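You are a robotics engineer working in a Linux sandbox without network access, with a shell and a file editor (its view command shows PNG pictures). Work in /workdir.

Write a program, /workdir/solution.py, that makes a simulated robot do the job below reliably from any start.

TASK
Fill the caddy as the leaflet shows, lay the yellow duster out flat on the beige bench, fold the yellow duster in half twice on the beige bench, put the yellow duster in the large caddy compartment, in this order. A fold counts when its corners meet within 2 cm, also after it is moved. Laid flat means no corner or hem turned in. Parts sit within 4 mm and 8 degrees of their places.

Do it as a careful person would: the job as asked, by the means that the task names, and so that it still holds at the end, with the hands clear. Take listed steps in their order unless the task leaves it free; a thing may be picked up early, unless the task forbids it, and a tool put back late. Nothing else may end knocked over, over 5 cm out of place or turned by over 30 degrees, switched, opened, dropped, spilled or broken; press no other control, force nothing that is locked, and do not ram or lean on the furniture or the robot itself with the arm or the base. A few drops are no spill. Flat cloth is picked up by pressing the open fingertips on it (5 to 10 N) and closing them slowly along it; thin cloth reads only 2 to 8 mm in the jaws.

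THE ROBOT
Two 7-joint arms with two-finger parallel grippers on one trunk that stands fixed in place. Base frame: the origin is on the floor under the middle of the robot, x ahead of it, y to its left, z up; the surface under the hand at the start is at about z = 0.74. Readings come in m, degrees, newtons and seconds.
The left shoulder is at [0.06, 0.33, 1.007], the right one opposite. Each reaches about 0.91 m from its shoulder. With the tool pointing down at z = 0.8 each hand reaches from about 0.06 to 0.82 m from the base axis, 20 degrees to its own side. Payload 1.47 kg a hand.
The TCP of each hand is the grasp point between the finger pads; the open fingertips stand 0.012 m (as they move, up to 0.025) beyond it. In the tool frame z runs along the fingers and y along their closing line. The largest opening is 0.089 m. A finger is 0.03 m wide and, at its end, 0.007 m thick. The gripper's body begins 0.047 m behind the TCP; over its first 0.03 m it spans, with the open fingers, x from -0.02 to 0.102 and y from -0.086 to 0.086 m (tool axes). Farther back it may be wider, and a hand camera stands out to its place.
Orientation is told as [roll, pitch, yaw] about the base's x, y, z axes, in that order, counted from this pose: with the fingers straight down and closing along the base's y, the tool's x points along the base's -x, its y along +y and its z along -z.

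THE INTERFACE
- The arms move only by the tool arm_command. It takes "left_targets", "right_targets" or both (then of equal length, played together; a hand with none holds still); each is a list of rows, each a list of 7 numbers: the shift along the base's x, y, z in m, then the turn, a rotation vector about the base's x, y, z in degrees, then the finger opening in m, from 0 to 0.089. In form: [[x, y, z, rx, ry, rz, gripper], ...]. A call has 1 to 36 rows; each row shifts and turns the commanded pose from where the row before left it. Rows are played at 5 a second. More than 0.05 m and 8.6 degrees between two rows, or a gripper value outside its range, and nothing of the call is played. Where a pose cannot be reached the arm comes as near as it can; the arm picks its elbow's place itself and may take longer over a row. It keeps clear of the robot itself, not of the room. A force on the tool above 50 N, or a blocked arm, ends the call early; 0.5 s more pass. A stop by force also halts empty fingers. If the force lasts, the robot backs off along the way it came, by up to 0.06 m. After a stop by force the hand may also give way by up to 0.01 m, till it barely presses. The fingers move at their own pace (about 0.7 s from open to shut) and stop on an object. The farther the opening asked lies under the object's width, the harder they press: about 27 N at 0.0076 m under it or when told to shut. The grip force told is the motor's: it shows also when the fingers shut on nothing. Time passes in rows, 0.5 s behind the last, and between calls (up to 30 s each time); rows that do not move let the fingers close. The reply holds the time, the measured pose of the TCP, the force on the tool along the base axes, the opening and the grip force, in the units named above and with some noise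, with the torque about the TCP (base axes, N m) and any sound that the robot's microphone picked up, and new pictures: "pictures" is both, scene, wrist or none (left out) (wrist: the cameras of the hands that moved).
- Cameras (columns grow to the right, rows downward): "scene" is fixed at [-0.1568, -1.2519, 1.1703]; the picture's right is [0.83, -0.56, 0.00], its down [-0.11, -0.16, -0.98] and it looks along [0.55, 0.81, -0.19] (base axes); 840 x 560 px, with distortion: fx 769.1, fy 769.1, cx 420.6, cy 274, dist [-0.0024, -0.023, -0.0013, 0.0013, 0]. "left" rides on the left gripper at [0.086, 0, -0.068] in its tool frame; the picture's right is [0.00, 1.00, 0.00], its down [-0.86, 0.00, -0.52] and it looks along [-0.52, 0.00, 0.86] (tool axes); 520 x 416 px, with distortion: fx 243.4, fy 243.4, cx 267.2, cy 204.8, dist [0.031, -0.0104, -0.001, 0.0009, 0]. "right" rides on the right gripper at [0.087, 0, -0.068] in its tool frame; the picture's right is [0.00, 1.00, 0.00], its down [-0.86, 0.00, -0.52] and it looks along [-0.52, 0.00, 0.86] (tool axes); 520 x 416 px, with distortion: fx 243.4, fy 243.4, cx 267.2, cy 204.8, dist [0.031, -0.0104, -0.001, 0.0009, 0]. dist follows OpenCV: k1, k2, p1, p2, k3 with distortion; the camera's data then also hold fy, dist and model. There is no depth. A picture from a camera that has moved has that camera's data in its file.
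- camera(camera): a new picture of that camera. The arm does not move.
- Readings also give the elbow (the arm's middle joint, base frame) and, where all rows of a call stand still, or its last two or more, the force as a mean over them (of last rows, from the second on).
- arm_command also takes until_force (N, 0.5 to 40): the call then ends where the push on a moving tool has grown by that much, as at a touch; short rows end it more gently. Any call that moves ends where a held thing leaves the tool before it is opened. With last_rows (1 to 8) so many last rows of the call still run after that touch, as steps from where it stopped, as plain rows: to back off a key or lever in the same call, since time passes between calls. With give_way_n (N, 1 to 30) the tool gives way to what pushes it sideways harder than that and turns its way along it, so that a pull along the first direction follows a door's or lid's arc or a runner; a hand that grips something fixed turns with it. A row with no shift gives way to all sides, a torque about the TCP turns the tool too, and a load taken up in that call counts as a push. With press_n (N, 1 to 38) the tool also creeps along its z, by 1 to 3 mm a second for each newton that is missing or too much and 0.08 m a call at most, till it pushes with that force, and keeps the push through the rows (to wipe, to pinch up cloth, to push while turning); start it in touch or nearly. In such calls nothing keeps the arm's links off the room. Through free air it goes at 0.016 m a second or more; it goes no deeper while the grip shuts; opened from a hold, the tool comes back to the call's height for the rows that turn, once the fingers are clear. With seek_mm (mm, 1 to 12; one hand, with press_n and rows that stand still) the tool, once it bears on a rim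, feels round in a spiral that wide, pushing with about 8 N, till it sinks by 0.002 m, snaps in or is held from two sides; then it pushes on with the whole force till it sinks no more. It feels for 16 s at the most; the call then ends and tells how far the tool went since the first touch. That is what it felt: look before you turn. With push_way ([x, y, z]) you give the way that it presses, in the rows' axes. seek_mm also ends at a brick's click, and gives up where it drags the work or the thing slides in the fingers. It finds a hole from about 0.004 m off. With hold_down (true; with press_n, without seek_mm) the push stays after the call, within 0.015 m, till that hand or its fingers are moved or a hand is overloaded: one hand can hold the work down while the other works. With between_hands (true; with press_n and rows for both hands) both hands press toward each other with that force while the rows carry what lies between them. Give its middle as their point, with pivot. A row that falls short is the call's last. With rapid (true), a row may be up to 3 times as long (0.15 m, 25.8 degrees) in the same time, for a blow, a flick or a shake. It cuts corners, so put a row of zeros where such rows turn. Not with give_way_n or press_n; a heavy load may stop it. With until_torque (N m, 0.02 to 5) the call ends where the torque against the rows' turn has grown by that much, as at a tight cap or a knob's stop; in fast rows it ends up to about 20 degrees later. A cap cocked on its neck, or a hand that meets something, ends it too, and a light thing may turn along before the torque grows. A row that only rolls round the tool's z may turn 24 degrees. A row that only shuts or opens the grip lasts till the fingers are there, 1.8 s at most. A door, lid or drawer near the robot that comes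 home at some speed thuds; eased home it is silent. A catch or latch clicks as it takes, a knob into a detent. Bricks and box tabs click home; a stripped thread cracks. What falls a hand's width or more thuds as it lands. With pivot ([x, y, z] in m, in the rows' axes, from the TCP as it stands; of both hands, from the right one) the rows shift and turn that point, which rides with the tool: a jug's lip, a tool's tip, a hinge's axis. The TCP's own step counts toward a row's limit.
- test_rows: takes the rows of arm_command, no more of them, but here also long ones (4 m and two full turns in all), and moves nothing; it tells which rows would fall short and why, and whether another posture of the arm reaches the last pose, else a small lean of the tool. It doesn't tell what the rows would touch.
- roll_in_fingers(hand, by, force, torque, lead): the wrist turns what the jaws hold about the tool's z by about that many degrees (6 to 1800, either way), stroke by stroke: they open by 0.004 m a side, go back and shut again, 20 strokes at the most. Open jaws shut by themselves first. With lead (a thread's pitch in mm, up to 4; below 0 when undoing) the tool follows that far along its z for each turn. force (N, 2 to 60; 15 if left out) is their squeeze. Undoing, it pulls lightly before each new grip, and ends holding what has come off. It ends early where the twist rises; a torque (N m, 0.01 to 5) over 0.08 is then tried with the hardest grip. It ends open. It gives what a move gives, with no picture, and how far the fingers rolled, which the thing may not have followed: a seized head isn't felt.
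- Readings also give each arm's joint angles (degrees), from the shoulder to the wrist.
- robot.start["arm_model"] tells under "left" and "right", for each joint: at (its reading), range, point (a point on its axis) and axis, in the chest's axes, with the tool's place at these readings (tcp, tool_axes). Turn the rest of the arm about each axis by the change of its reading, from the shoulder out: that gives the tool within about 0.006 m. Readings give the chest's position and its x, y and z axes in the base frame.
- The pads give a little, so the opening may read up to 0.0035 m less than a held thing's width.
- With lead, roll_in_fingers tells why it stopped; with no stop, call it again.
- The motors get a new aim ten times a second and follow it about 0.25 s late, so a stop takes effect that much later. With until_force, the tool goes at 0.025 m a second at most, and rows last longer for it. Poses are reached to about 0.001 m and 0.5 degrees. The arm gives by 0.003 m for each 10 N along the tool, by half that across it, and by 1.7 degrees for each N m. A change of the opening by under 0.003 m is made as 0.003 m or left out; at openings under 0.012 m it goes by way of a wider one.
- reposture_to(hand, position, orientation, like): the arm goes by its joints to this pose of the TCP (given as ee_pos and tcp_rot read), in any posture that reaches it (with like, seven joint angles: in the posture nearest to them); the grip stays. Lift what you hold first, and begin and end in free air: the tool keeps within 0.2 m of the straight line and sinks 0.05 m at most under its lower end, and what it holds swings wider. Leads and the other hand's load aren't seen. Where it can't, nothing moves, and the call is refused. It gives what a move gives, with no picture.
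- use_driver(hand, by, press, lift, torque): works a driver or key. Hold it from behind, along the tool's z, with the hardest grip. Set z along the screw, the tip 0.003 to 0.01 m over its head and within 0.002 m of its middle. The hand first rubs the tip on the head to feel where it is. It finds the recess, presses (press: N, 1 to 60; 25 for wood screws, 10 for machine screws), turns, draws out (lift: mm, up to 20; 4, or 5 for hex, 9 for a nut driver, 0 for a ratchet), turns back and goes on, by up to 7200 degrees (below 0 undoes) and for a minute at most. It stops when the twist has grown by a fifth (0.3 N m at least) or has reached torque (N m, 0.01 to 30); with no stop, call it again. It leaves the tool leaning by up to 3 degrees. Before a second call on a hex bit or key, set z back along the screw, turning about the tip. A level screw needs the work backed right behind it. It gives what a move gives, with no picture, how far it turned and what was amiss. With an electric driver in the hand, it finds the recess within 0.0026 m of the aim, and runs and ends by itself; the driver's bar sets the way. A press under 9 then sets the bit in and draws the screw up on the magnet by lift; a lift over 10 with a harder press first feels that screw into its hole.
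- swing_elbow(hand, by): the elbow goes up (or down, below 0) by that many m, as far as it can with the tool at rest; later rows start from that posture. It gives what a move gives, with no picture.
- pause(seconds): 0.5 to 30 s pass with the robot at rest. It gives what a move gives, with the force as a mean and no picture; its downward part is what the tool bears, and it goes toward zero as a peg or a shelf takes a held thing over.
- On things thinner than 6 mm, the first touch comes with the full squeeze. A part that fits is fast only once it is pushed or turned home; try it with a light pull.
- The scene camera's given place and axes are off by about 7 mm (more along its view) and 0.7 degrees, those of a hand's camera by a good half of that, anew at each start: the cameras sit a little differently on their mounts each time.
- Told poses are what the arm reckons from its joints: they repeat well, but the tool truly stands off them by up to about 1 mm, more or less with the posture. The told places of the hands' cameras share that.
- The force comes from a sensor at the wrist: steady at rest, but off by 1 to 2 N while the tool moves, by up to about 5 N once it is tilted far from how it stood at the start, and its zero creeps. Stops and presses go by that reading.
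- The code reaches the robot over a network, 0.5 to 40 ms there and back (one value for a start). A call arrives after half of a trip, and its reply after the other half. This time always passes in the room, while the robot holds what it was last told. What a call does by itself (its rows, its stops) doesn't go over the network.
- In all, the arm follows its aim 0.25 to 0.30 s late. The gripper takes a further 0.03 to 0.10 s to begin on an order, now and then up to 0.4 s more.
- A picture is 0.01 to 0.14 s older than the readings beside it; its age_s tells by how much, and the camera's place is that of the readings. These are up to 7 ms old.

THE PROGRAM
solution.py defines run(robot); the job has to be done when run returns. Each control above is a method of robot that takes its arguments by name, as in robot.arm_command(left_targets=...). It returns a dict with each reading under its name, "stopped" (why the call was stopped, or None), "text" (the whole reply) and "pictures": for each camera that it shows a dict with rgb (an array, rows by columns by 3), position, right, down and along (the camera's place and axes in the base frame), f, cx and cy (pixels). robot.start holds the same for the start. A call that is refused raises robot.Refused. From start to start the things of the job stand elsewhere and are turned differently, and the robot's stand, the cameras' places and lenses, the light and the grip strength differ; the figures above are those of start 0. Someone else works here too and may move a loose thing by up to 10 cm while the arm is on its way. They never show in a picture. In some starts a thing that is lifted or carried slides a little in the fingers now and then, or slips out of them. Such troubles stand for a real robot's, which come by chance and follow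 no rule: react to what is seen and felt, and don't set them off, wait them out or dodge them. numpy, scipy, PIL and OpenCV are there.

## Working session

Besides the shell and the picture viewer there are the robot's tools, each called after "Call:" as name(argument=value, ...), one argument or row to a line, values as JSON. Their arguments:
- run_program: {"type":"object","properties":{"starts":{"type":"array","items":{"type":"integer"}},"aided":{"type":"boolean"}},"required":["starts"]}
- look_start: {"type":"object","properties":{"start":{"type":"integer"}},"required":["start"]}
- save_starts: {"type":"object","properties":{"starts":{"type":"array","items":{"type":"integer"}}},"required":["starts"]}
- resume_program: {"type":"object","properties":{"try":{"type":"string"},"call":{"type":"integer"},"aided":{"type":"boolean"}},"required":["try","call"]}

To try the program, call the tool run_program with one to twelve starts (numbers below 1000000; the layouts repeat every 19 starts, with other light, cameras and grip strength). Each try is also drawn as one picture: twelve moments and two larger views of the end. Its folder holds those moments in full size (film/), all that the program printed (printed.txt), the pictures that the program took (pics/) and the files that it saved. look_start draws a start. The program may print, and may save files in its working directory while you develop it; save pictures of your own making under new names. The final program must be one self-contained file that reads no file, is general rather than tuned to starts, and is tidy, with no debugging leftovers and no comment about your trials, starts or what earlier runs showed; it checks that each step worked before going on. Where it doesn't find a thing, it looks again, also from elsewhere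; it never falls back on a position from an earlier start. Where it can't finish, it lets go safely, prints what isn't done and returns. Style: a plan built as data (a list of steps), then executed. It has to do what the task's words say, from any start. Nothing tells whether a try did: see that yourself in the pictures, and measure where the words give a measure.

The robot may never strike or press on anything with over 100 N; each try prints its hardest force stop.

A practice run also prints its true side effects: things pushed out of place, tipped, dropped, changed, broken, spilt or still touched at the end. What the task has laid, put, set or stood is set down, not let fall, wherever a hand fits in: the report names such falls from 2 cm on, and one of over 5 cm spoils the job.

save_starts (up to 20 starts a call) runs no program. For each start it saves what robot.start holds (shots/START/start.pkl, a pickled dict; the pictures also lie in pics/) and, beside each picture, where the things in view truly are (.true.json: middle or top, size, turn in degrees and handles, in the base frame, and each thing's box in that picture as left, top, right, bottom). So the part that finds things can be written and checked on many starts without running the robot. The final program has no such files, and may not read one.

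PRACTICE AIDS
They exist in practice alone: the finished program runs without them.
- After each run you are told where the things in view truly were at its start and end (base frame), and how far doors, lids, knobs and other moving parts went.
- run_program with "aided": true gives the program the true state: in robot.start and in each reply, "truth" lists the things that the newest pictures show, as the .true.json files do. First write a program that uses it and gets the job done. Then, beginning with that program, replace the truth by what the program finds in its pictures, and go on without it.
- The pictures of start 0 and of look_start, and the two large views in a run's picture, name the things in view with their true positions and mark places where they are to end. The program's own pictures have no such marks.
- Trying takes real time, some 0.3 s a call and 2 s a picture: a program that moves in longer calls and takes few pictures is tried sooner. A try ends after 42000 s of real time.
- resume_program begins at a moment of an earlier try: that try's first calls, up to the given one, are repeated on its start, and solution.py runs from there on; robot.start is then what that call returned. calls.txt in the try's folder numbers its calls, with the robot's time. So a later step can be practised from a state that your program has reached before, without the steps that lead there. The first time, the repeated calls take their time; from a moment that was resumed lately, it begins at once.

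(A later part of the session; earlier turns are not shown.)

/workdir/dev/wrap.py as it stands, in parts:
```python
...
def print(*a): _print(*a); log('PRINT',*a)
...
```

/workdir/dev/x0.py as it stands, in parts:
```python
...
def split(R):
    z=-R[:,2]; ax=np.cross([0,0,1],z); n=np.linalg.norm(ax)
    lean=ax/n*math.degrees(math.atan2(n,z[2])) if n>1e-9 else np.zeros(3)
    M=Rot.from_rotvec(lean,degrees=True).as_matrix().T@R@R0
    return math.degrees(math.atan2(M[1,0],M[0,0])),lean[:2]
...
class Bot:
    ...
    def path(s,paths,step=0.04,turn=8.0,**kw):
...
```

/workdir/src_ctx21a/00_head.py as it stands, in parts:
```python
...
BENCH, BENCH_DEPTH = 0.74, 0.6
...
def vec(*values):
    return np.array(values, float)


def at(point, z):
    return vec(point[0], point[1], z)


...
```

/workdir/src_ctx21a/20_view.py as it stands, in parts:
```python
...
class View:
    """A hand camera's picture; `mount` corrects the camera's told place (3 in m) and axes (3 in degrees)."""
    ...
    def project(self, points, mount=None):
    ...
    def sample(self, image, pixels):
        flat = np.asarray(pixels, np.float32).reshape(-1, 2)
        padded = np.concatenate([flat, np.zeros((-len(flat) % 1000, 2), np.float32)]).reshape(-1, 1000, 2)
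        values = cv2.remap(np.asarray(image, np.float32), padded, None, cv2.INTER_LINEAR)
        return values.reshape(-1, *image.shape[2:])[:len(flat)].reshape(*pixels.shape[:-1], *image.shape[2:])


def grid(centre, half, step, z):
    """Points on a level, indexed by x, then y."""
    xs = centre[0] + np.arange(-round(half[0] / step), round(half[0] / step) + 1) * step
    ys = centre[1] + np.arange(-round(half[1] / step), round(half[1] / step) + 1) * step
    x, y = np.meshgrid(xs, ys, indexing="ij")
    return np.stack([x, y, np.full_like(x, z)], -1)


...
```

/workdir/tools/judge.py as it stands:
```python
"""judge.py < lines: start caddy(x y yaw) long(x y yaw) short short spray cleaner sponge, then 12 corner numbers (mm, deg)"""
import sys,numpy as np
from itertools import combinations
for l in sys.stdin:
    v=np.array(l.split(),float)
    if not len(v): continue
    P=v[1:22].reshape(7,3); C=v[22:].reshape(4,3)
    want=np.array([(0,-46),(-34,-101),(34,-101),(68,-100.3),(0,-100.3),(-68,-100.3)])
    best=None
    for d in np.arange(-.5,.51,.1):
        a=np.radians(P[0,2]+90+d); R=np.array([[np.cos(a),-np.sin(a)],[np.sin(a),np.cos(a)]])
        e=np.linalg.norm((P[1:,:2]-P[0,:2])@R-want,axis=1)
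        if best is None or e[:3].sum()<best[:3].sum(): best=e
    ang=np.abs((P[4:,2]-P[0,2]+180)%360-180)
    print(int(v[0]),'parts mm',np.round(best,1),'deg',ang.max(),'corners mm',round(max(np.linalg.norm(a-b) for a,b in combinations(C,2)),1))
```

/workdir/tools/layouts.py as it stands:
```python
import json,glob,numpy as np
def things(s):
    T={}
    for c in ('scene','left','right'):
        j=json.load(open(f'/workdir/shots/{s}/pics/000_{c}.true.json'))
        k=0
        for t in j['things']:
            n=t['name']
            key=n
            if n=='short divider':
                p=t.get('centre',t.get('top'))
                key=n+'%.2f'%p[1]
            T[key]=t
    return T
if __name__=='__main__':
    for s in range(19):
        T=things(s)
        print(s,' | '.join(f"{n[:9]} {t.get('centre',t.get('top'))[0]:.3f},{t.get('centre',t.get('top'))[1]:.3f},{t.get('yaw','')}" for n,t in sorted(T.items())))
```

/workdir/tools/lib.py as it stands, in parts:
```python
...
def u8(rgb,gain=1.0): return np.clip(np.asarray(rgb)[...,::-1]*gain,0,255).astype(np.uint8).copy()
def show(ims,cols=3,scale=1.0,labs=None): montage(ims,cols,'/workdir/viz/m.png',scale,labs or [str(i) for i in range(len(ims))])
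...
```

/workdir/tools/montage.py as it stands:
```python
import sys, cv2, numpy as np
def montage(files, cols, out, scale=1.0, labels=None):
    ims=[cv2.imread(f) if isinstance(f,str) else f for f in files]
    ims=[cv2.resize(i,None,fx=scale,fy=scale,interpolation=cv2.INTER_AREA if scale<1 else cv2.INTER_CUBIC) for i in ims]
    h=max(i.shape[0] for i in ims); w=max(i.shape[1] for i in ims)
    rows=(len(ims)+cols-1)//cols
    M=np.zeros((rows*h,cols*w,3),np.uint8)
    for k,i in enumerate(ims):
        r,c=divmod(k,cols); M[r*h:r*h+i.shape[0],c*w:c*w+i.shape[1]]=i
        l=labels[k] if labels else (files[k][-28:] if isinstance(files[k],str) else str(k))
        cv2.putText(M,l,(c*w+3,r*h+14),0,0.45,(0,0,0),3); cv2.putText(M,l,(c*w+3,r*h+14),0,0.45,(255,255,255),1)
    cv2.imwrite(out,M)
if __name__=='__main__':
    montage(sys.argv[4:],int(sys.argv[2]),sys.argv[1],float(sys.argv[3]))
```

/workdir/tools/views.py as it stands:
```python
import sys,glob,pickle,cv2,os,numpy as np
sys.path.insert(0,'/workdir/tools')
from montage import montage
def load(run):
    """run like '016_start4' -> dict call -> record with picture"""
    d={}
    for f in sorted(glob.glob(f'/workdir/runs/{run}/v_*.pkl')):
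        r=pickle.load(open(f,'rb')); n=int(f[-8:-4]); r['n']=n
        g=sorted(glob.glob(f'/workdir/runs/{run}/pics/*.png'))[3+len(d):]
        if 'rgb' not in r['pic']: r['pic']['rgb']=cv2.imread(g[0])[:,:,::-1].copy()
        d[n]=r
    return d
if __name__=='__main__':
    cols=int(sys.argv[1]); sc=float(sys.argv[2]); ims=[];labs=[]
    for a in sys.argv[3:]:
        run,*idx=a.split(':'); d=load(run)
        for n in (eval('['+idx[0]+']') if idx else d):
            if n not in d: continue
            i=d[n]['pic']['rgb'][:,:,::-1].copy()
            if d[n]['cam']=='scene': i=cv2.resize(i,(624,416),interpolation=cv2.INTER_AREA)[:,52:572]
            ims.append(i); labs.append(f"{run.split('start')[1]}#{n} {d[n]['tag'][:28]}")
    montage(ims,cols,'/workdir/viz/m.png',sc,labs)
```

Call:
run_program(
  starts=[650,651,652,653,654,655,656,657,658,659],
)

```text
start 650: the program ran to its end; ended at 883 s after 512 calls; force stops 0; side effects: none; picture: runs/136_start650/film.png
truly, at the start (base frame, m): caddy middle [0.615, 0.353, 0.765], turned -89.0 degrees; long divider middle [0.444, 0.36, 0.765], turned -90.0 degrees; short divider middle [0.479, 0.426, 0.765], turned -90.0 degrees; short divider middle [0.479, 0.294, 0.765], turned -90.0 degrees; glass spray bottle middle [0.37, 0.515, 0.816], turned 87.0 degrees; cream cleaner bottle middle [0.391, 0.382, 0.811], turned -74.0 degrees; pink sponge middle [0.375, 0.137, 0.77], turned 70.0 degrees; yellow duster middle [0.549, -0.035, 0.756], its own corners [[0.595, 0.041, 0.746], [0.668, -0.038, 0.741], [0.437, -0.073, 0.742], [0.49, 0.057, 0.741]], 34% lying open; beige bench top [0.63, -0.33, 0.74], turned -90.0 degrees; large caddy compartment top [0.614, 0.407, 0.743], turned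 -89.0 degrees
truly, at the end (base frame, m): caddy middle [0.616, 0.352, 0.765], turned -89.0 degrees; long divider middle [0.617, 0.306, 0.766], turned 1.0 degrees; short divider middle [0.583, 0.25, 0.766], turned 91.0 degrees; short divider middle [0.651, 0.251, 0.766], turned -89.0 degrees; glass spray bottle middle [0.685, 0.252, 0.82], turned -89.0 degrees; cream cleaner bottle middle [0.618, 0.252, 0.815], turned -90.0 degrees; pink sponge middle [0.549, 0.251, 0.774], turned -89.0 degrees; yellow duster middle [0.62, 0.409, 0.748], its own corners [[0.549, 0.471, 0.753], [0.548, 0.477, 0.753], [0.549, 0.479, 0.752], [0.545, 0.474, 0.745]], 27% lying open; beige bench top [0.63, -0.33, 0.74], turned -90.0 degrees; large caddy compartment top [0.615, 0.406, 0.743], turned -89.0 degrees
The job is done.

start 651: the program ran to its end; ended at 748 s after 443 calls; force stops 0; side effects: none; picture: runs/136_start651/film.png
truly, at the start (base frame, m): caddy middle [0.709, 0.44, 0.765], turned -89.0 degrees; long divider middle [0.544, 0.41, 0.765], turned -90.0 degrees; short divider middle [0.579, 0.476, 0.765], turned -90.0 degrees; short divider middle [0.579, 0.344, 0.765], turned -90.0 degrees; glass spray bottle middle [0.477, 0.217, 0.816], turned 55.0 degrees; cream cleaner bottle middle [0.463, 0.535, 0.811], turned -171.0 degrees; pink sponge middle [0.485, 0.324, 0.77], turned -73.0 degrees; yellow duster middle [0.657, -0.019, 0.756], its own corners [[0.739, 0.042, 0.741], [0.768, -0.059, 0.741], [0.52, -0.045, 0.741], [0.643, 0.101, 0.741]], 40% lying open; beige bench top [0.73, -0.28, 0.74], turned -90.0 degrees; large caddy compartment top [0.708, 0.494, 0.743], turned -89.0 degrees
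truly, at the end (base frame, m): caddy middle [0.707, 0.443, 0.765], turned -89.0 degrees; long divider middle [0.708, 0.398, 0.766], turned -179.0 degrees; short divider middle [0.675, 0.342, 0.766], turned -89.0 degrees; short divider middle [0.743, 0.343, 0.766], turned -89.0 degrees; glass spray bottle middle [0.776, 0.344, 0.82], turned -90.0 degrees; cream cleaner bottle middle [0.707, 0.343, 0.815], turned -88.0 degrees; pink sponge middle [0.641, 0.343, 0.774], turned -89.0 degrees; yellow duster middle [0.705, 0.502, 0.748], its own corners [[0.632, 0.573, 0.745], [0.637, 0.566, 0.751], [0.637, 0.57, 0.749], [0.633, 0.572, 0.747]], 27% lying open; beige bench top [0.73, -0.28, 0.74], turned -90.0 degrees; large caddy compartment top [0.706, 0.497, 0.743], turned -89.0 degrees
The job is done.

start 652: the program ran to its end; ended at 731 s after 460 calls; force stops 0; side effects: none; picture: runs/136_start652/film.png
truly, at the start (base frame, m): caddy middle [0.516, 0.277, 0.765], turned -91.0 degrees; long divider middle [0.344, 0.31, 0.765], turned -90.0 degrees; short divider middle [0.379, 0.376, 0.765], turned -90.0 degrees; short divider middle [0.379, 0.244, 0.765], turned -90.0 degrees; glass spray bottle middle [0.266, 0.065, 0.816], turned 151.0 degrees; cream cleaner bottle middle [0.266, 0.286, 0.811], turned 172.0 degrees; pink sponge middle [0.302, 0.515, 0.77], turned 37.0 degrees; yellow duster middle [0.484, -0.109, 0.755], its own corners [[0.541, -0.049, 0.743], [0.599, -0.139, 0.741], [0.389, -0.112, 0.741], [0.429, 0.029, 0.741]], 41% lying open; beige bench top [0.53, -0.38, 0.74], turned -90.0 degrees; large caddy compartment top [0.516, 0.331, 0.743], turned -91.0 degrees; leaflet middle [0.734, 0.31, 0.873], turned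 -90.0 degrees
truly, at the end (base frame, m): caddy middle [0.517, 0.277, 0.765], turned -90.0 degrees; long divider middle [0.516, 0.231, 0.766], turned 180.0 degrees; short divider middle [0.482, 0.175, 0.766], turned 90.0 degrees; short divider middle [0.55, 0.175, 0.766], turned -90.0 degrees; glass spray bottle middle [0.584, 0.175, 0.82], turned -92.0 degrees; cream cleaner bottle middle [0.516, 0.177, 0.815], turned -90.0 degrees; pink sponge middle [0.449, 0.176, 0.774], turned -91.0 degrees; yellow duster middle [0.514, 0.336, 0.75], its own corners [[0.433, 0.398, 0.745], [0.442, 0.396, 0.752], [0.438, 0.405, 0.748], [0.436, 0.393, 0.747]], 26% lying open; beige bench top [0.53, -0.38, 0.74], turned -90.0 degrees; large caddy compartment top [0.517, 0.331, 0.743], turned -90.0 degrees; leaflet middle [0.734, 0.31, 0.873], turned -90.0 degrees
The job is done.

start 653: the program ran to its end; ended at 663 s after 418 calls; force stops 0; side effects: none; picture: runs/136_start653/film.png
truly, at the start (base frame, m): caddy middle [0.65, 0.412, 0.765], turned -89.0 degrees; long divider middle [0.494, 0.36, 0.765], turned -90.0 degrees; short divider middle [0.529, 0.426, 0.765], turned -90.0 degrees; short divider middle [0.529, 0.294, 0.765], turned -90.0 degrees; glass spray bottle middle [0.388, 0.131, 0.816], turned 117.0 degrees; cream cleaner bottle middle [0.429, 0.312, 0.811], turned -50.0 degrees; pink sponge middle [0.425, 0.469, 0.77], turned -73.0 degrees; yellow duster middle [0.572, -0.124, 0.754], its own corners [[0.629, -0.033, 0.742], [0.684, -0.114, 0.741], [0.456, -0.186, 0.741], [0.489, -0.023, 0.741]], 42% lying open; beige bench top [0.68, -0.33, 0.74], turned -90.0 degrees; large caddy compartment top [0.649, 0.466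, 0.743], turned -89.0 degrees
truly, at the end (base frame, m): caddy middle [0.657, 0.413, 0.765], turned -89.0 degrees; long divider middle [0.658, 0.367, 0.766], turned 2.0 degrees; short divider middle [0.626, 0.311, 0.766], turned 91.0 degrees; short divider middle [0.694, 0.313, 0.766], turned -89.0 degrees; glass spray bottle middle [0.727, 0.315, 0.82], turned -88.0 degrees; cream cleaner bottle middle [0.66, 0.313, 0.815], turned -89.0 degrees; pink sponge middle [0.592, 0.311, 0.774], turned -88.0 degrees; yellow duster middle [0.647, 0.47, 0.748], its own corners [[0.571, 0.541, 0.747], [0.579, 0.541, 0.748], [0.576, 0.539, 0.75], [0.572, 0.533, 0.745]], 27% lying open; beige bench top [0.68, -0.33, 0.74], turned -90.0 degrees; large caddy compartment top [0.656, 0.467, 0.743], turned -89.0 degrees
The job is done.

start 654: the program ran to its end; ended at 738 s after 428 calls; force stops 0; side effects: none; picture: runs/136_start654/film.png
truly, at the start (base frame, m): caddy middle [0.72, 0.41, 0.765], turned -90.0 degrees; long divider middle [0.544, 0.41, 0.765], turned -90.0 degrees; short divider middle [0.579, 0.476, 0.765], turned -90.0 degrees; short divider middle [0.579, 0.344, 0.765], turned -90.0 degrees; glass spray bottle middle [0.494, 0.251, 0.816], turned 73.0 degrees; cream cleaner bottle middle [0.464, 0.323, 0.811], turned 174.0 degrees; pink sponge middle [0.468, 0.408, 0.77], turned -100.0 degrees; yellow duster middle [0.698, 0.001, 0.756], its own corners [[0.752, 0.066, 0.741], [0.795, -0.027, 0.741], [0.556, -0.037, 0.741], [0.717, 0.089, 0.741]], 32% lying open; beige bench top [0.73, -0.28, 0.74], turned -90.0 degrees; large caddy compartment top [0.72, 0.464, 0.743], turned -90.0 degrees
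truly, at the end (base frame, m): caddy middle [0.72, 0.41, 0.765], turned -90.0 degrees; long divider middle [0.721, 0.364, 0.766], turned -180.0 degrees; short divider middle [0.687, 0.308, 0.766], turned 90.0 degrees; short divider middle [0.755, 0.309, 0.766], turned 90.0 degrees; glass spray bottle middle [0.789, 0.31, 0.82], turned -91.0 degrees; cream cleaner bottle middle [0.721, 0.309, 0.815], turned -89.0 degrees; pink sponge middle [0.653, 0.308, 0.774], turned -90.0 degrees; yellow duster middle [0.722, 0.466, 0.748], its own corners [[0.651, 0.539, 0.747], [0.652, 0.538, 0.745], [0.652, 0.536, 0.752], [0.653, 0.542, 0.747]], 27% lying open; beige bench top [0.73, -0.28, 0.74], turned -90.0 degrees; large caddy compartment top [0.72, 0.464, 0.743], turned -90.0 degrees
The job is done.

start 655: the program ran to its end; ended at 1206 s after 737 calls; force stops 0; side effects: none; picture: runs/136_start655/film.png
truly, at the start (base frame, m): caddy middle [0.562, 0.346, 0.765], turned -89.0 degrees; long divider middle [0.394, 0.36, 0.765], turned -90.0 degrees; short divider middle [0.429, 0.426, 0.765], turned -90.0 degrees; short divider middle [0.429, 0.294, 0.765], turned -90.0 degrees; glass spray bottle middle [0.318, 0.144, 0.816], turned 154.0 degrees; cream cleaner bottle middle [0.401, 0.561, 0.811], turned 145.0 degrees; pink sponge middle [0.344, 0.295, 0.77], turned -81.0 degrees; yellow duster middle [0.504, -0.068, 0.756], its own corners [[0.578, -0.021, 0.741], [0.619, -0.115, 0.741], [0.399, -0.081, 0.741], [0.487, 0.032, 0.741]], 36% lying open; beige bench top [0.58, -0.33, 0.74], turned -90.0 degrees; large caddy compartment top [0.561, 0.4, 0.743], turned -89.0 degrees; leaflet middle [0.784, 0.344, 0.873], turned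 -91.0 degrees
truly, at the end (base frame, m): caddy middle [0.563, 0.345, 0.765], turned -89.0 degrees; long divider middle [0.564, 0.299, 0.766], turned -179.0 degrees; short divider middle [0.53, 0.243, 0.766], turned 91.0 degrees; short divider middle [0.598, 0.244, 0.766], turned -89.0 degrees; glass spray bottle middle [0.631, 0.247, 0.82], turned -90.0 degrees; cream cleaner bottle middle [0.564, 0.245, 0.815], turned -87.0 degrees; pink sponge middle [0.497, 0.243, 0.774], turned -89.0 degrees; yellow duster middle [0.568, 0.402, 0.748], its own corners [[0.491, 0.471, 0.745], [0.5, 0.469, 0.75], [0.497, 0.477, 0.749], [0.493, 0.468, 0.747]], 27% lying open; beige bench top [0.58, -0.33, 0.74], turned -90.0 degrees; large caddy compartment top [0.562, 0.399, 0.743], turned -89.0 degrees
Looking again: the cream cleaner is not in the hand.
The job is done.

start 656: the program ran to its end; ended at 694 s after 424 calls; force stops 0; side effects: none; picture: runs/136_start656/film.png
truly, at the start (base frame, m): caddy middle [0.712, 0.426, 0.765], turned -92.0 degrees; long divider middle [0.544, 0.41, 0.765], turned -90.0 degrees; short divider middle [0.579, 0.476, 0.765], turned -90.0 degrees; short divider middle [0.579, 0.344, 0.765], turned -90.0 degrees; glass spray bottle middle [0.473, 0.32, 0.816], turned 35.0 degrees; cream cleaner bottle middle [0.522, 0.608, 0.811], turned 111.0 degrees; pink sponge middle [0.476, 0.415, 0.77], turned -88.0 degrees; yellow duster middle [0.682, -0.03, 0.755], its own corners [[0.761, 0.038, 0.741], [0.803, -0.065, 0.741], [0.58, -0.041, 0.741], [0.642, 0.094, 0.741]], 40% lying open; beige bench top [0.73, -0.28, 0.74], turned -90.0 degrees; large caddy compartment top [0.714, 0.48, 0.743], turned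 -92.0 degrees
truly, at the end (base frame, m): caddy middle [0.712, 0.426, 0.765], turned -92.0 degrees; long divider middle [0.71, 0.38, 0.766], turned 178.0 degrees; short divider middle [0.673, 0.326, 0.766], turned -93.0 degrees; short divider middle [0.742, 0.324, 0.766], turned -92.0 degrees; glass spray bottle middle [0.775, 0.325, 0.82], turned -94.0 degrees; cream cleaner bottle middle [0.708, 0.326, 0.815], turned -93.0 degrees; pink sponge middle [0.64, 0.328, 0.774], turned -92.0 degrees; yellow duster middle [0.716, 0.483, 0.748], its own corners [[0.647, 0.557, 0.747], [0.654, 0.56, 0.747], [0.649, 0.557, 0.75], [0.648, 0.554, 0.745]], 27% lying open; beige bench top [0.73, -0.28, 0.74], turned -90.0 degrees; large caddy compartment top [0.714, 0.48, 0.743], turned -92.0 degrees
The job is done.

start 657: the program ran to its end; ended at 783 s after 465 calls; force stops 0; side effects: none; picture: runs/136_start657/film.png
truly, at the start (base frame, m): caddy middle [0.62, 0.41, 0.765], turned -90.0 degrees; long divider middle [0.444, 0.41, 0.765], turned -90.0 degrees; short divider middle [0.479, 0.476, 0.765], turned -90.0 degrees; short divider middle [0.479, 0.344, 0.765], turned -90.0 degrees; glass spray bottle middle [0.387, 0.31, 0.816], turned -43.0 degrees; cream cleaner bottle middle [0.448, 0.591, 0.811], turned 69.0 degrees; pink sponge middle [0.396, 0.421, 0.77], turned -100.0 degrees; yellow duster middle [0.525, -0.057, 0.757], its own corners [[0.58, 0.012, 0.742], [0.641, -0.052, 0.743], [0.409, -0.121, 0.741], [0.492, 0.028, 0.752]], 37% lying open; beige bench top [0.63, -0.28, 0.74], turned -90.0 degrees; large caddy compartment top [0.62, 0.464, 0.743], turned -90.0 degrees
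truly, at the end (base frame, m): caddy middle [0.621, 0.407, 0.765], turned -90.0 degrees; long divider middle [0.621, 0.361, 0.766], turned -180.0 degrees; short divider middle [0.587, 0.306, 0.766], turned -90.0 degrees; short divider middle [0.656, 0.306, 0.766], turned 90.0 degrees; glass spray bottle middle [0.69, 0.307, 0.82], turned -91.0 degrees; cream cleaner bottle middle [0.621, 0.308, 0.815], turned -90.0 degrees; pink sponge middle [0.554, 0.305, 0.774], turned -90.0 degrees; yellow duster middle [0.617, 0.467, 0.748], its own corners [[0.54, 0.534, 0.749], [0.543, 0.527, 0.754], [0.539, 0.531, 0.745], [0.54, 0.529, 0.747]], 27% lying open; beige bench top [0.63, -0.28, 0.74], turned -90.0 degrees; large caddy compartment top [0.62, 0.461, 0.743], turned -90.0 degrees
The job is done.

start 658: the program ran to its end; ended at 675 s after 419 calls; force stops 0; side effects: none; picture: runs/136_start658/film.png
truly, at the start (base frame, m): caddy middle [0.67, 0.36, 0.765], turned -90.0 degrees; long divider middle [0.494, 0.36, 0.765], turned -90.0 degrees; short divider middle [0.529, 0.426, 0.765], turned -90.0 degrees; short divider middle [0.529, 0.294, 0.765], turned -90.0 degrees; glass spray bottle middle [0.592, 0.572, 0.816], turned -27.0 degrees; cream cleaner bottle middle [0.42, 0.539, 0.811], turned -168.0 degrees; pink sponge middle [0.424, 0.184, 0.77], turned -71.0 degrees; yellow duster middle [0.63, -0.079, 0.755], its own corners [[0.724, -0.023, 0.741], [0.755, -0.11, 0.741], [0.509, -0.161, 0.741], [0.584, 0.029, 0.741]], 39% lying open; beige bench top [0.68, -0.33, 0.74], turned -90.0 degrees; large caddy compartment top [0.67, 0.414, 0.743], turned -90.0 degrees
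truly, at the end (base frame, m): caddy middle [0.671, 0.359, 0.765], turned -90.0 degrees; long divider middle [0.67, 0.313, 0.766], turned -180.0 degrees; short divider middle [0.637, 0.258, 0.766], turned 90.0 degrees; short divider middle [0.705, 0.258, 0.766], turned -90.0 degrees; glass spray bottle middle [0.74, 0.259, 0.82], turned -92.0 degrees; cream cleaner bottle middle [0.67, 0.258, 0.815], turned -92.0 degrees; pink sponge middle [0.604, 0.26, 0.774], turned -89.0 degrees; yellow duster middle [0.675, 0.415, 0.748], its own corners [[0.605, 0.489, 0.746], [0.607, 0.489, 0.748], [0.605, 0.485, 0.749], [0.604, 0.484, 0.745]], 26% lying open; beige bench top [0.68, -0.33, 0.74], turned -90.0 degrees; large caddy compartment top [0.67, 0.413, 0.743], turned -90.0 degrees
The job is done.

start 659: the program ran to its end; ended at 749 s after 475 calls; force stops 0; side effects: none; picture: runs/136_start659/film.png
truly, at the start (base frame, m): caddy middle [0.57, 0.46, 0.765], turned -90.0 degrees; long divider middle [0.394, 0.46, 0.765], turned -90.0 degrees; short divider middle [0.429, 0.526, 0.765], turned -90.0 degrees; short divider middle [0.429, 0.394, 0.765], turned -90.0 degrees; glass spray bottle middle [0.332, 0.344, 0.816], turned 164.0 degrees; cream cleaner bottle middle [0.338, 0.617, 0.811], turned -140.0 degrees; pink sponge middle [0.333, 0.425, 0.77], turned 161.0 degrees; yellow duster middle [0.463, 0.045, 0.755], its own corners [[0.538, 0.106, 0.746], [0.581, 0.005, 0.741], [0.338, 0.015, 0.741], [0.434, 0.155, 0.741]], 39% lying open; beige bench top [0.58, -0.23, 0.74], turned -90.0 degrees; large caddy compartment top [0.57, 0.514, 0.743], turned -90.0 degrees
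truly, at the end (base frame, m): caddy middle [0.571, 0.46, 0.765], turned -90.0 degrees; long divider middle [0.57, 0.414, 0.766], turned -180.0 degrees; short divider middle [0.537, 0.359, 0.766], turned -90.0 degrees; short divider middle [0.605, 0.359, 0.766], turned -90.0 degrees; glass spray bottle middle [0.638, 0.359, 0.82], turned -88.0 degrees; cream cleaner bottle middle [0.571, 0.36, 0.815], turned -90.0 degrees; pink sponge middle [0.503, 0.359, 0.774], turned -90.0 degrees; yellow duster middle [0.572, 0.517, 0.748], its own corners [[0.497, 0.585, 0.745], [0.502, 0.58, 0.754], [0.501, 0.583, 0.751], [0.496, 0.582, 0.746]], 28% lying open; beige bench top [0.58, -0.23, 0.74], turned -90.0 degrees; large caddy compartment top [0.571, 0.514, 0.743], turned -90.0 degrees
The job is done.
```

```bash
cd /workdir && python tools/judge.py <<'EOF'
650 616 352 -89 617 306 1 583 250 91 651 251 -89 685 252 -89 618 252 -90 549 251 -89 549 471 753 548 477 753 549 479 752 545 474 745
651 707 443 -89 708 398 -179 675 342 -89 743 343 -89 776 344 -90 707 343 -88 641 343 -89 632 573 745 637 566 751 637 570 749 633 572 747
652 517 277 -90 516 231 180 482 175 90 550 175 -90 584 175 -92 516 177 -90 449 176 -91 433 398 745 442 396 752 438 405 748 436 393 747
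653 657 413 -89 658 367 2 626 311 91 694 313 -89 727 315 -88 660 313 -89 592 311 -88 571 541 747 579 541 748 576 539 750 572 533 745
654 720 410 -90 721 364 -180 687 308 90 755 309 90 789 310 -91 721 309 -89 653 308 -90 651 539 747 652 538 745 652 536 752 653 542 747
655 563 345 -89 564 299 -179 530 243 91 598 244 -89 631 247 -90 564 245 -87 497 243 -89 491 471 745 500 469 750 497 477 749 493 468 747
656 712 426 -92 710 380 178 673 326 -93 742 324 -92 775 325 -94 708 326 -93 640 328 -92 647 557 747 654 560 747 649 557 750 648 554 745
657 621 407 -90 621 361 -180 587 306 -90 656 306 90 690 307 -91 621 308 -90 554 305 -90 540 534 749 543 527 754 539 531 745 540 529 747
658 671 359 -90 670 313 -180 637 258 90 705 258 -90 740 259 -92 670 258 -92 604 260 -89 605 489 746 607 489 748 605 485 749 604 484 745
659 571 460 -90 570 414 -180 537 359 -90 605 359 -90 638 359 -88 571 360 -90 503 359 -90 497 585 745 502 580 754 501 583 751 496 582 746
EOF
cmp solution.py solution_136.py && echo same
```

```text
650 parts mm [0.5 0.7 0.4 0.4 1.  0.1] deg 1.0 corners mm 9.5
651 parts mm [1.  0.6 0.3 0.9 1.9 1.6] deg 1.0 corners mm 10.5
652 parts mm [0.6 1.3 0.7 1.1 0.3 1.6] deg 2.0 corners mm 12.2
653 parts mm [0.2 0.4 0.4 0.8 0.5 0.4] deg 1.0 corners mm 11.0
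654 parts mm [0.6 0.7 0.3 0.3 0.7 1.1] deg 1.0 corners mm 7.9
655 parts mm [0.5 0.7 0.4 1.9 0.3 1.4] deg 2.0 corners mm 10.5
656 parts mm [0.1 1.  0.4 2.2 0.3 0.7] deg 2.0 corners mm 8.7
657 parts mm [0.  0.  1.  1.  1.3 2. ] deg 1.0 corners mm 10.6
658 parts mm [1.  0.  0.  1.  1.2 1.6] deg 2.0 corners mm 6.6
659 parts mm [1.  0.  0.  1.2 0.3 0.7] deg 2.0 corners mm 11.4
same
```

View /workdir/runs/136_start655/film.png

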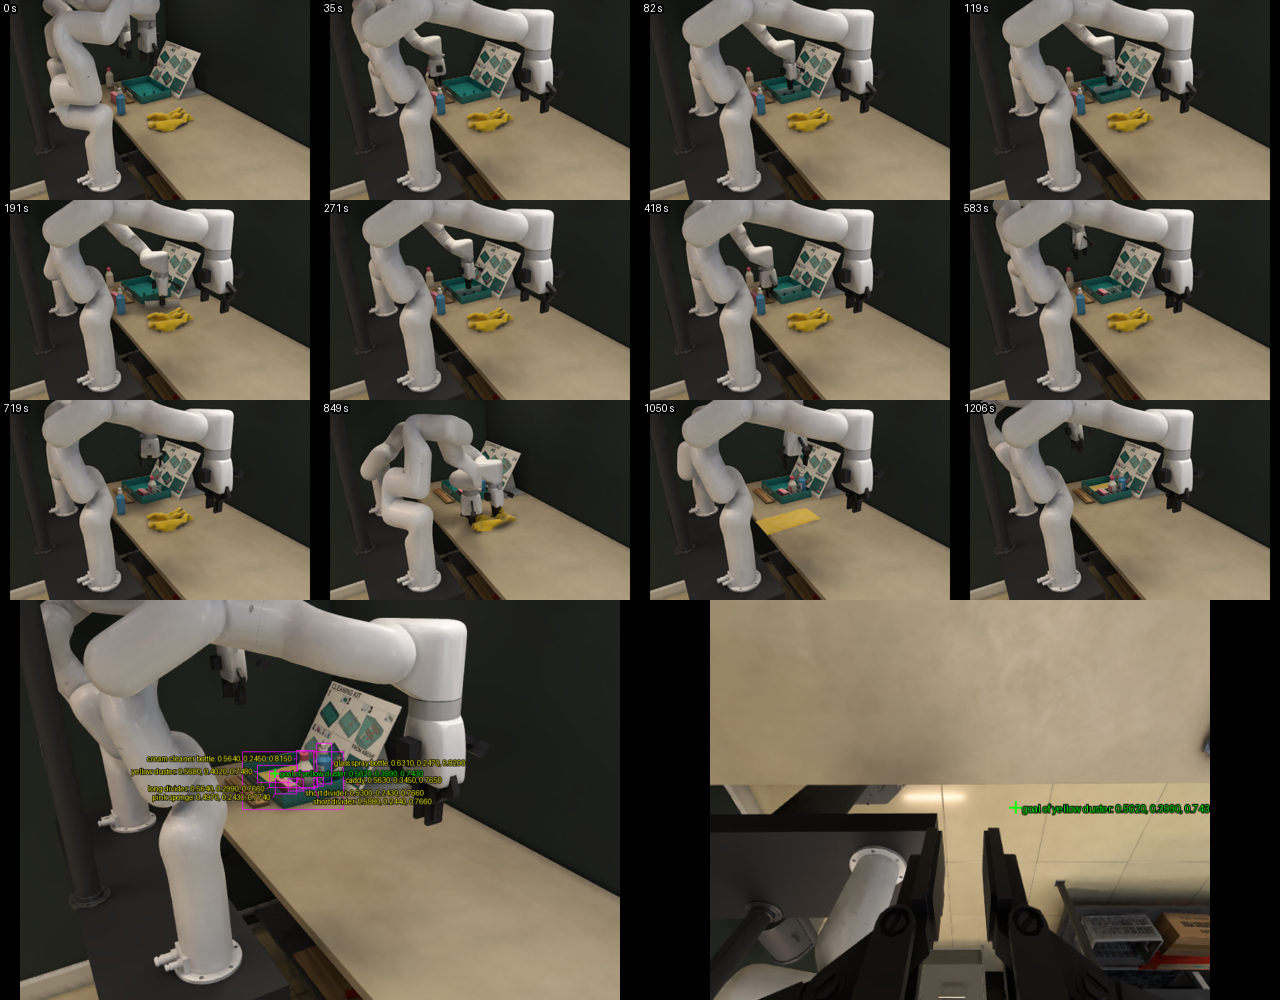

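```bash
cd /workdir && ls runs/136_start655 | head; head -5 runs/136_start655/calls.txt | cut -c1-250; for s in 650 651 652 653 654 655 656 657 658 659; do echo $s $(grep -ciE 'thud|left the tool|leaves' runs/136_start$s/calls.txt) $(ls runs/136_start$s/pics/*.png | wc -l); done; ls tools | head -60 | tr '\n' ' '
```

```text
calls.txt
film
film.png
pics
printed.txt
solution.py
1 2.9 s reposture_to
2 6.6 s reposture_to
3 7.4 s arm_command
4 7.4 s camera
5 7.8 s camera
650 0 111
651 0 95
652 0 104
653 0 91
654 0 94
655 0 136
656 0 91
657 0 102
658 0 94
659 0 104
a.py b.sh bias.py bias2.py bias3.py bias4.py both.py bott.py cal.py cal2.py cams.py casts.py chain.py chamf.py chamf2.py chamf3.py chamf4.py cloth.py corners.py curl.py curl2.py dr.sh drops.py elbow.py elbow2.py ends.pkl ends.py final.sh firstflat.py flat.py flatq.py folds.py hand.py hunts.py hypo.py jaws.py judge.py last.sh layouts.py lib.py lines.py loc.py montage.py mv.py mv2.py mv3.py mv4.py names.py notch.py peeks.py plans.py q.py qs.py r.sh reach.py res.py resc.py rl.sh ruf.py s.sh 
```

```bash
cd /workdir && sed -n 55,125p src/80_duster.py; grep -n "    def " src/80_duster.py
```

```text
           (over - 0.004, 0.004, 38), (over + 0.002, 0.009, 40)]
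    return ([edgewise(side, *stage, OPEN) for stage in way],
            [edgewise(side, over + 0.002, 0.01, 40, opening)
             for opening in (0.07, 0.055, 0.04, 0.028, 0.016, 0.006, 0, 0, 0)])


class Folder:
    """Spreads, folds and stows the duster."""

    def __init__(self, hands, scene):
        self.hands = hands
        self.scene = scene
        self.centre = self.sheet = None
        self.rounds = 0

    def see(self):
        """Finds the duster's outline, from above and from three sides."""
        hands, spot = self.hands, self.work_spot()
        hands.rise_and_open(LEFT)
        hands.park(RIGHT)
        places = [spot, spot - vec(0, 0.25, 0), at(self.scene.caddy.then(COMPARTMENT).centre, BENCH), spot]
        for centre in places if self.centre is None else [self.centre, *places]:
            for _ in range(2):
                views = [hands.look_from(LEFT, *self.viewpoint(centre, 180, 0))]
                sheet = Sheet(views, centre)
                if sheet.area < 0.004:
                    break
                centre = at(sheet.centre, BENCH)
                views += [hands.look_from(LEFT, *self.viewpoint(centre, yaw, 32)) for yaw in (90, 215, 335)]
                sheet = Sheet(views, centre)
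                if sheet.area >= 0.004 and sheet.whole:
                    log('SEE',round(sheet.area/0.09,3),round(sheet.stray,4),np.round(sheet.sides*1000),'curl',round(max(map(sheet.curled,DIAGONALS))*1e3),'blunt',round(max(map(sheet.blunt,DIAGONALS))*1000,1),'ruf',round(sheet.ruffled()*1e6),tcloth()); log('CURL',[round(sheet.curled(d)*1e3) for d in DIAGONALS],tcurl())  #DEV
                    self.sheet, self.centre = sheet, centre
                    return sheet
        raise Trouble("the duster was not found")

    def viewpoint(self, target, yaw, slant):
        """The reachable pose nearest to one that looks at the target along that heading and slant."""
        options = []
        for change, less, nearer in product((0, 20, -20), (0, 8, 16, 24), (0, 0.05, 0.1, 0.15, 0.25)):
            eye = target + 0.4 * UP - heading(yaw + change) * (0.4 * math.tan(math.radians(slant - less)) - 0.06)
            axes = tool(yaw + change, min(max(CAMERA_TILT - slant + less, 0), 40))
            place = eye - axes @ CAMERA_IN_TOOL + nearer * level(SHOULDER[LEFT] - eye)
            options.append((abs(change) / 40 + less / 8 + nearer / 0.04, place, axes))
        for _, place, axes in sorted(options, key=lambda option: option[0]):
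            if self.hands.posture(LEFT, place, axes) is not None:
                return place, axes
        raise Trouble("the duster lies out of sight")

    def fingertips(self, hand, pinch, opening=0.0, most=32):
        """The aim that puts the fingertips there, leaning no more than reach needs; or None."""
        out = at(pinch.point - SHOULDER[hand], 0.0)
        for lean in range(0, most + 1, 4):
            axes = leaning(pinch.yaw, left_of(level(out)) * lean * (1 if norm(out) < 0.3 else -1))
            place = pinch.point - axes[:, 2] * tip_length(opening) + UP * abs(axes[2, 1]) * (opening / 2 + 0.004)
            if self.hands.posture(hand, place, axes, opening) is not None:
                return Aim(place, axes)
        return None

    def aims(self, stages, opening=0.0, most=32):
        """Each hand's aims through the stages; None if any of them is out of reach or too near to something."""
        paths, obstacles = {hand: [] for hand in stages[0]}, self.scene.obstacles()
        body = np.concatenate([box(*block) for block in gripper_blocks(opening)])
        for stage in stages:
            for hand, pinch in stage.items():
                aim = self.fingertips(hand, pinch, opening, most)
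                if aim is None or gripper_gaps(aim.place, aim.axes, opening, obstacles).min() < 0.008:
                    return None
                paths[hand].append(aim)
            for one, other in permutations([path[-1] for path in paths.values()], 2):
                if gripper_gaps(one.place, one.axes, opening, body @ other.axes.T + other.place).min() < 0.004:
64:    def __init__(self, hands, scene):
70:    def see(self):
91:    def viewpoint(self, target, yaw, slant):
104:    def fingertips(self, hand, pinch, opening=0.0, most=32):
114:    def aims(self, stages, opening=0.0, most=32):
129:    def laying(self, end, way):
135:    def can_pinch(self, pinches, opening):
138:    def pinch(self, pinches, opening):
156:    def unmoved(self, hand):
160:    def holds(self, hands):
163:    def release(self, hands, opening):
167:    def set_down(self):
186:    def fetch(self, attempt):
197:    def stretch(self):
208:    def spreading(self, spot, yaws, apart, way=LAY_OPEN[-1]):
213:    def work_spot(self):
224:    def ways_to_open(self, spot, inward):
238:    def open_out(self, attempt):
261:    def lies_flat(self, leeway):
268:    def spread(self):
280:    def ways_to_halve(self):
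297:    def check_fold(self, length, *corners):
304:    def halve(self):
317:    def reaches(self, aims, hand=LEFT):
320:    def carrying(self, side, way, most):
326:    def turning_over(self, side, over, length):
333:    def hover(self, hand, aim):
343:    def way_to_slide(self, start, goal):
361:    def slide(self, start, goal):
379:    def bring_to_edge(self, way, y, length):
395:    def station(self, length, hold):
406:    def take_side(self, way, hold, least):
428:    def let_fall_flat(self):
433:    def gape(self, way):
443:    def quarter(self):
457:    def stowing(self, over, length):
469:    def sight_caddy(self):
479:    def stow(self):
496:    def check_stowed(self):
```

```bash
cd /workdir && cat > /tmp/flat136.py <<'EOF'
import sys; sys.path.insert(0,'tools')
from lib import *
run=sys.argv[1]; ims=[];labs=[]
for d in sorted(glob.glob(f'runs/{run}_*')):
    fs=[f for f in sorted(glob.glob(d+'/pics/*.png'),key=lambda f:int(f.split('/')[-1].split('_')[0])) if '/000_' not in f]
    best=None
    for f in fs[-50:]:
        p=json.load(open(f[:-4]+'.json')); 
        if p['along'][2]>-0.97: continue
        p={k:np.array(v) if isinstance(v,list) else v for k,v in p.items()}; p['rgb']=cv2.imread(f)[...,::-1].copy()
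        v=View(p,np.zeros(6),np.ones(3),[])
        G=grid(at(p['position'],0)[:2]+vec(0.06,0),(0.22,0.22),0.001,BENCH)
        im=v.sample(np.float32(p['rgb']),v.project(G)); m=((im[...,0]+im[...,1])/2-im[...,2])/(im.sum(2)+1)>0.2
        if m.sum()>0.075e6: best=(im,f,m.sum())
    ims.append(u8(best[0][::-1,::-1])); labs.append(d[-3:]+' #'+best[1].split('/')[-1][:3]+f' {best[2]/9e4:.2f}')
show(ims,5,0.7,labs)
EOF
python /tmp/flat136.py 136; cp viz/m.png viz/flat.png; python - <<'EOF'
import sys; sys.path.insert(0,'tools')
from lib import *
d='runs/136_start655'
ns=[l.split()[:2] for l in open(d+'/calls.txt') if 'camera' in l]
fs=[f for f in sorted(glob.glob(d+'/pics/*.png'),key=lambda f:int(f.split('/')[-1].split('_')[0])) if '/000_' not in f]
sel=[(n,f) for n,f in zip(ns,fs) if 30<float(n[1])<200][:6]+[(n,f) for n,f in zip(ns,fs) if 455<float(n[1])<620][::2][:12]
show([cv2.imread(f) for n,f in sel],6,0.5,[n[1] for n,f in sel])
EOF
```

```text
(no output)
```

View /workdir/viz/flat.png

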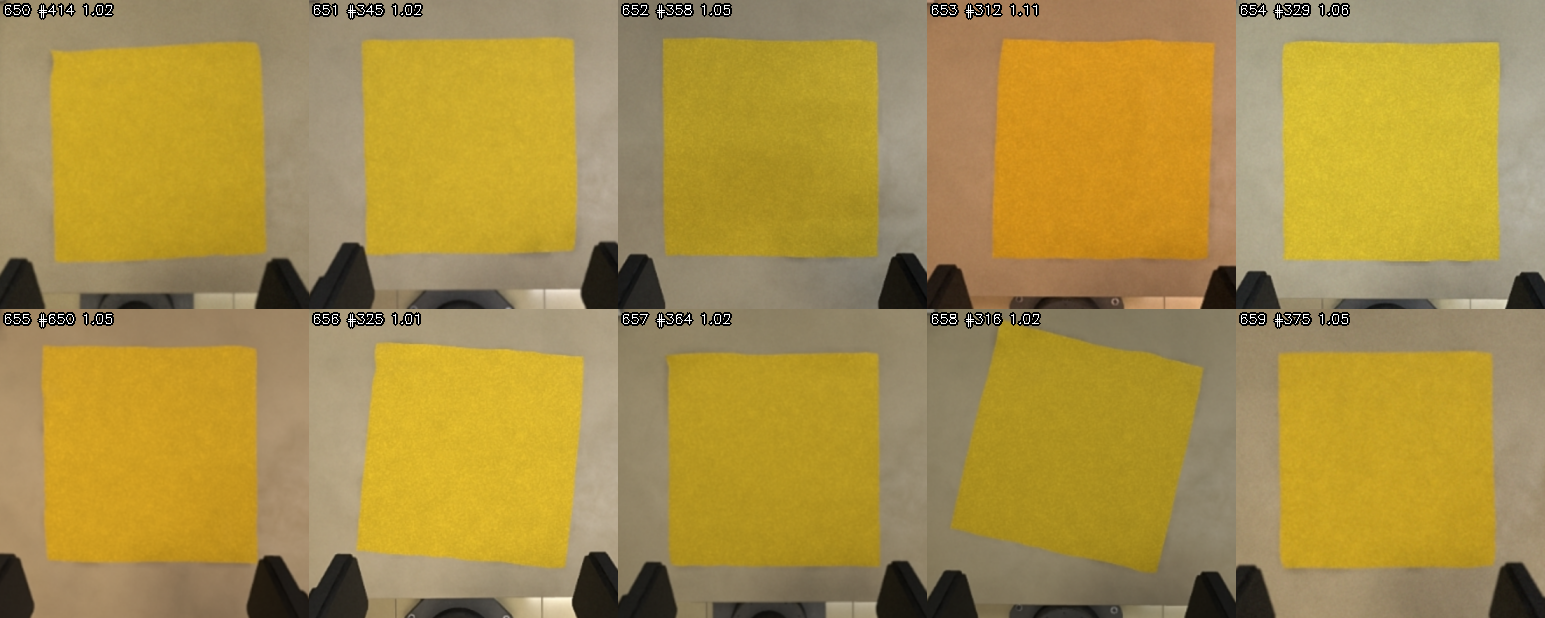

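View /workdir/viz/m.png

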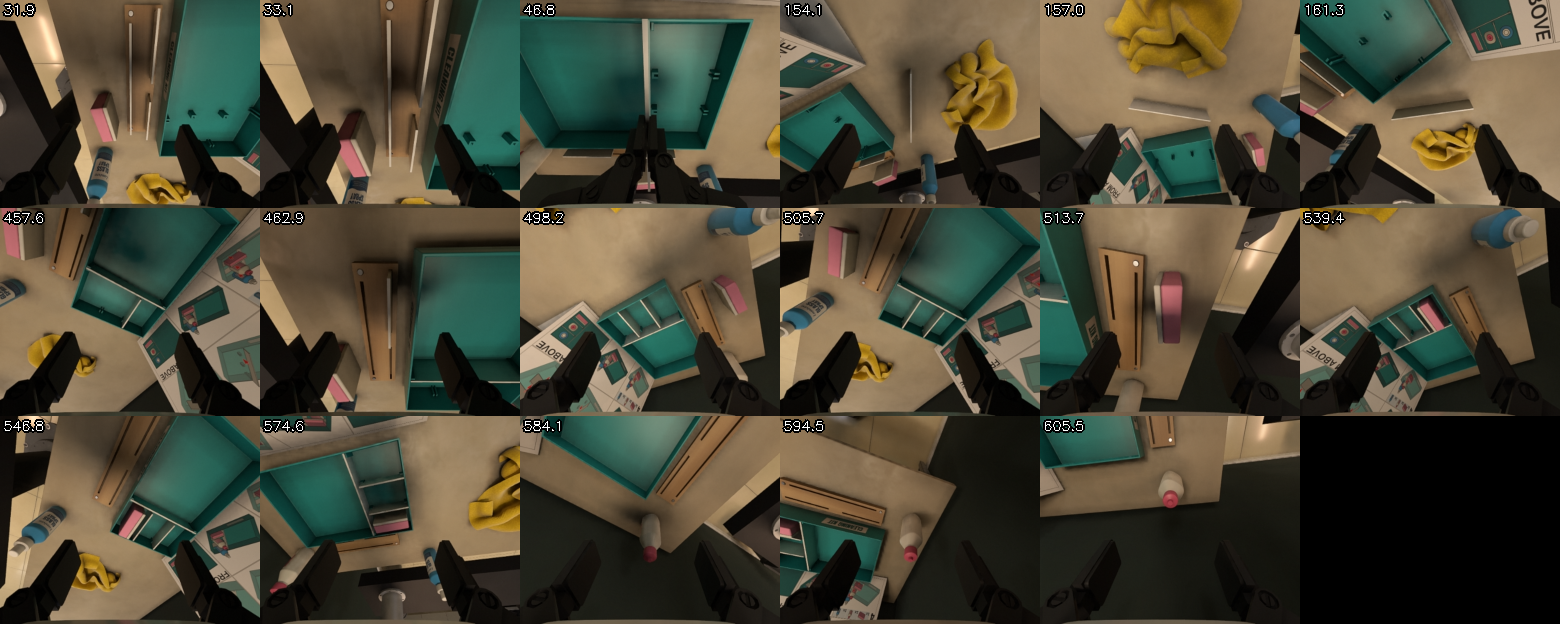

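```bash
cd /workdir && python - <<'EOF'
import sys; sys.path.insert(0,'tools')
from lib import *
d='runs/136_start655'
ns=[l.split()[:2] for l in open(d+'/calls.txt') if 'camera' in l]
fs=[f for f in sorted(glob.glob(d+'/pics/*.png'),key=lambda f:int(f.split('/')[-1].split('_')[0])) if '/000_' not in f]
print([ (n[0],n[1]) for n in ns if 150<float(n[1])<800])
sel=[(n,f) for n,f in zip(ns,fs) if 175<float(n[1])<450]+[(n,f) for n,f in zip(ns,fs) if 606<float(n[1])<730]
show([cv2.imread(f) for n,f in sel],8,0.4,[n[0]+' '+n[1] for n,f in sel])
EOF
```

```text
[('105', '154.1'), ('108', '157.0'), ('111', '161.3'), ('114', '167.0'), ('117', '174.2'), ('121', '182.4'), ('123', '183.6'), ('132', '197.8'), ('199', '298.9'), ('202', '301.9'), ('205', '306.1'), ('208', '311.9'), ('211', '319.0'), ('229', '357.4'), ('239', '375.5'), ('251', '396.5'), ('254', '400.2'), ('257', '403.9'), ('261', '410.9'), ('263', '412.1'), ('272', '426.6'), ('288', '450.1'), ('291', '453.7'), ('294', '457.6'), ('298', '461.7'), ('300', '462.9'), ('309', '478.3'), ('323', '498.2'), ('326', '501.8'), ('329', '505.7'), ('333', '512.4'), ('335', '513.7'), ('344', '526.4'), ('354', '539.4'), ('357', '542.9'), ('360', '546.8'), ('376', '571.1'), ('379', '574.6'), ('382', '578.5'), ('385', '584.1'), ('388', '587.0'), ('391', '594.5'), ('396', '601.6'), ('399', '605.5'), ('401', '606.8'), ('411', '623.2'), ('414', '625.3'), ('417', '629.3'), ('420', '631.9'), ('423', '635.6'), ('426', '638.0'), ('429', '645.9'), ('432', '648.9'), ('435', '656.4'), ('438', '665.7'), ('441', '668.6'), ('444', '676.0'), ('449', '683.2'), ('452', '686.8'), ('454', '688.0'), ('463', '703.5'), ('472', '718.8'), ('475', '722.3'), ('478', '726.2'), ('481', '730.4'), ('484', '733.4'), ('487', '737.8'), ('490', '743.5'), ('493', '750.5'),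 ('496', '756.6'), ('498', '757.9'), ('507', '772.2'), ('516', '786.8'), ('519', '790.4'), ('522', '794.3')]
```

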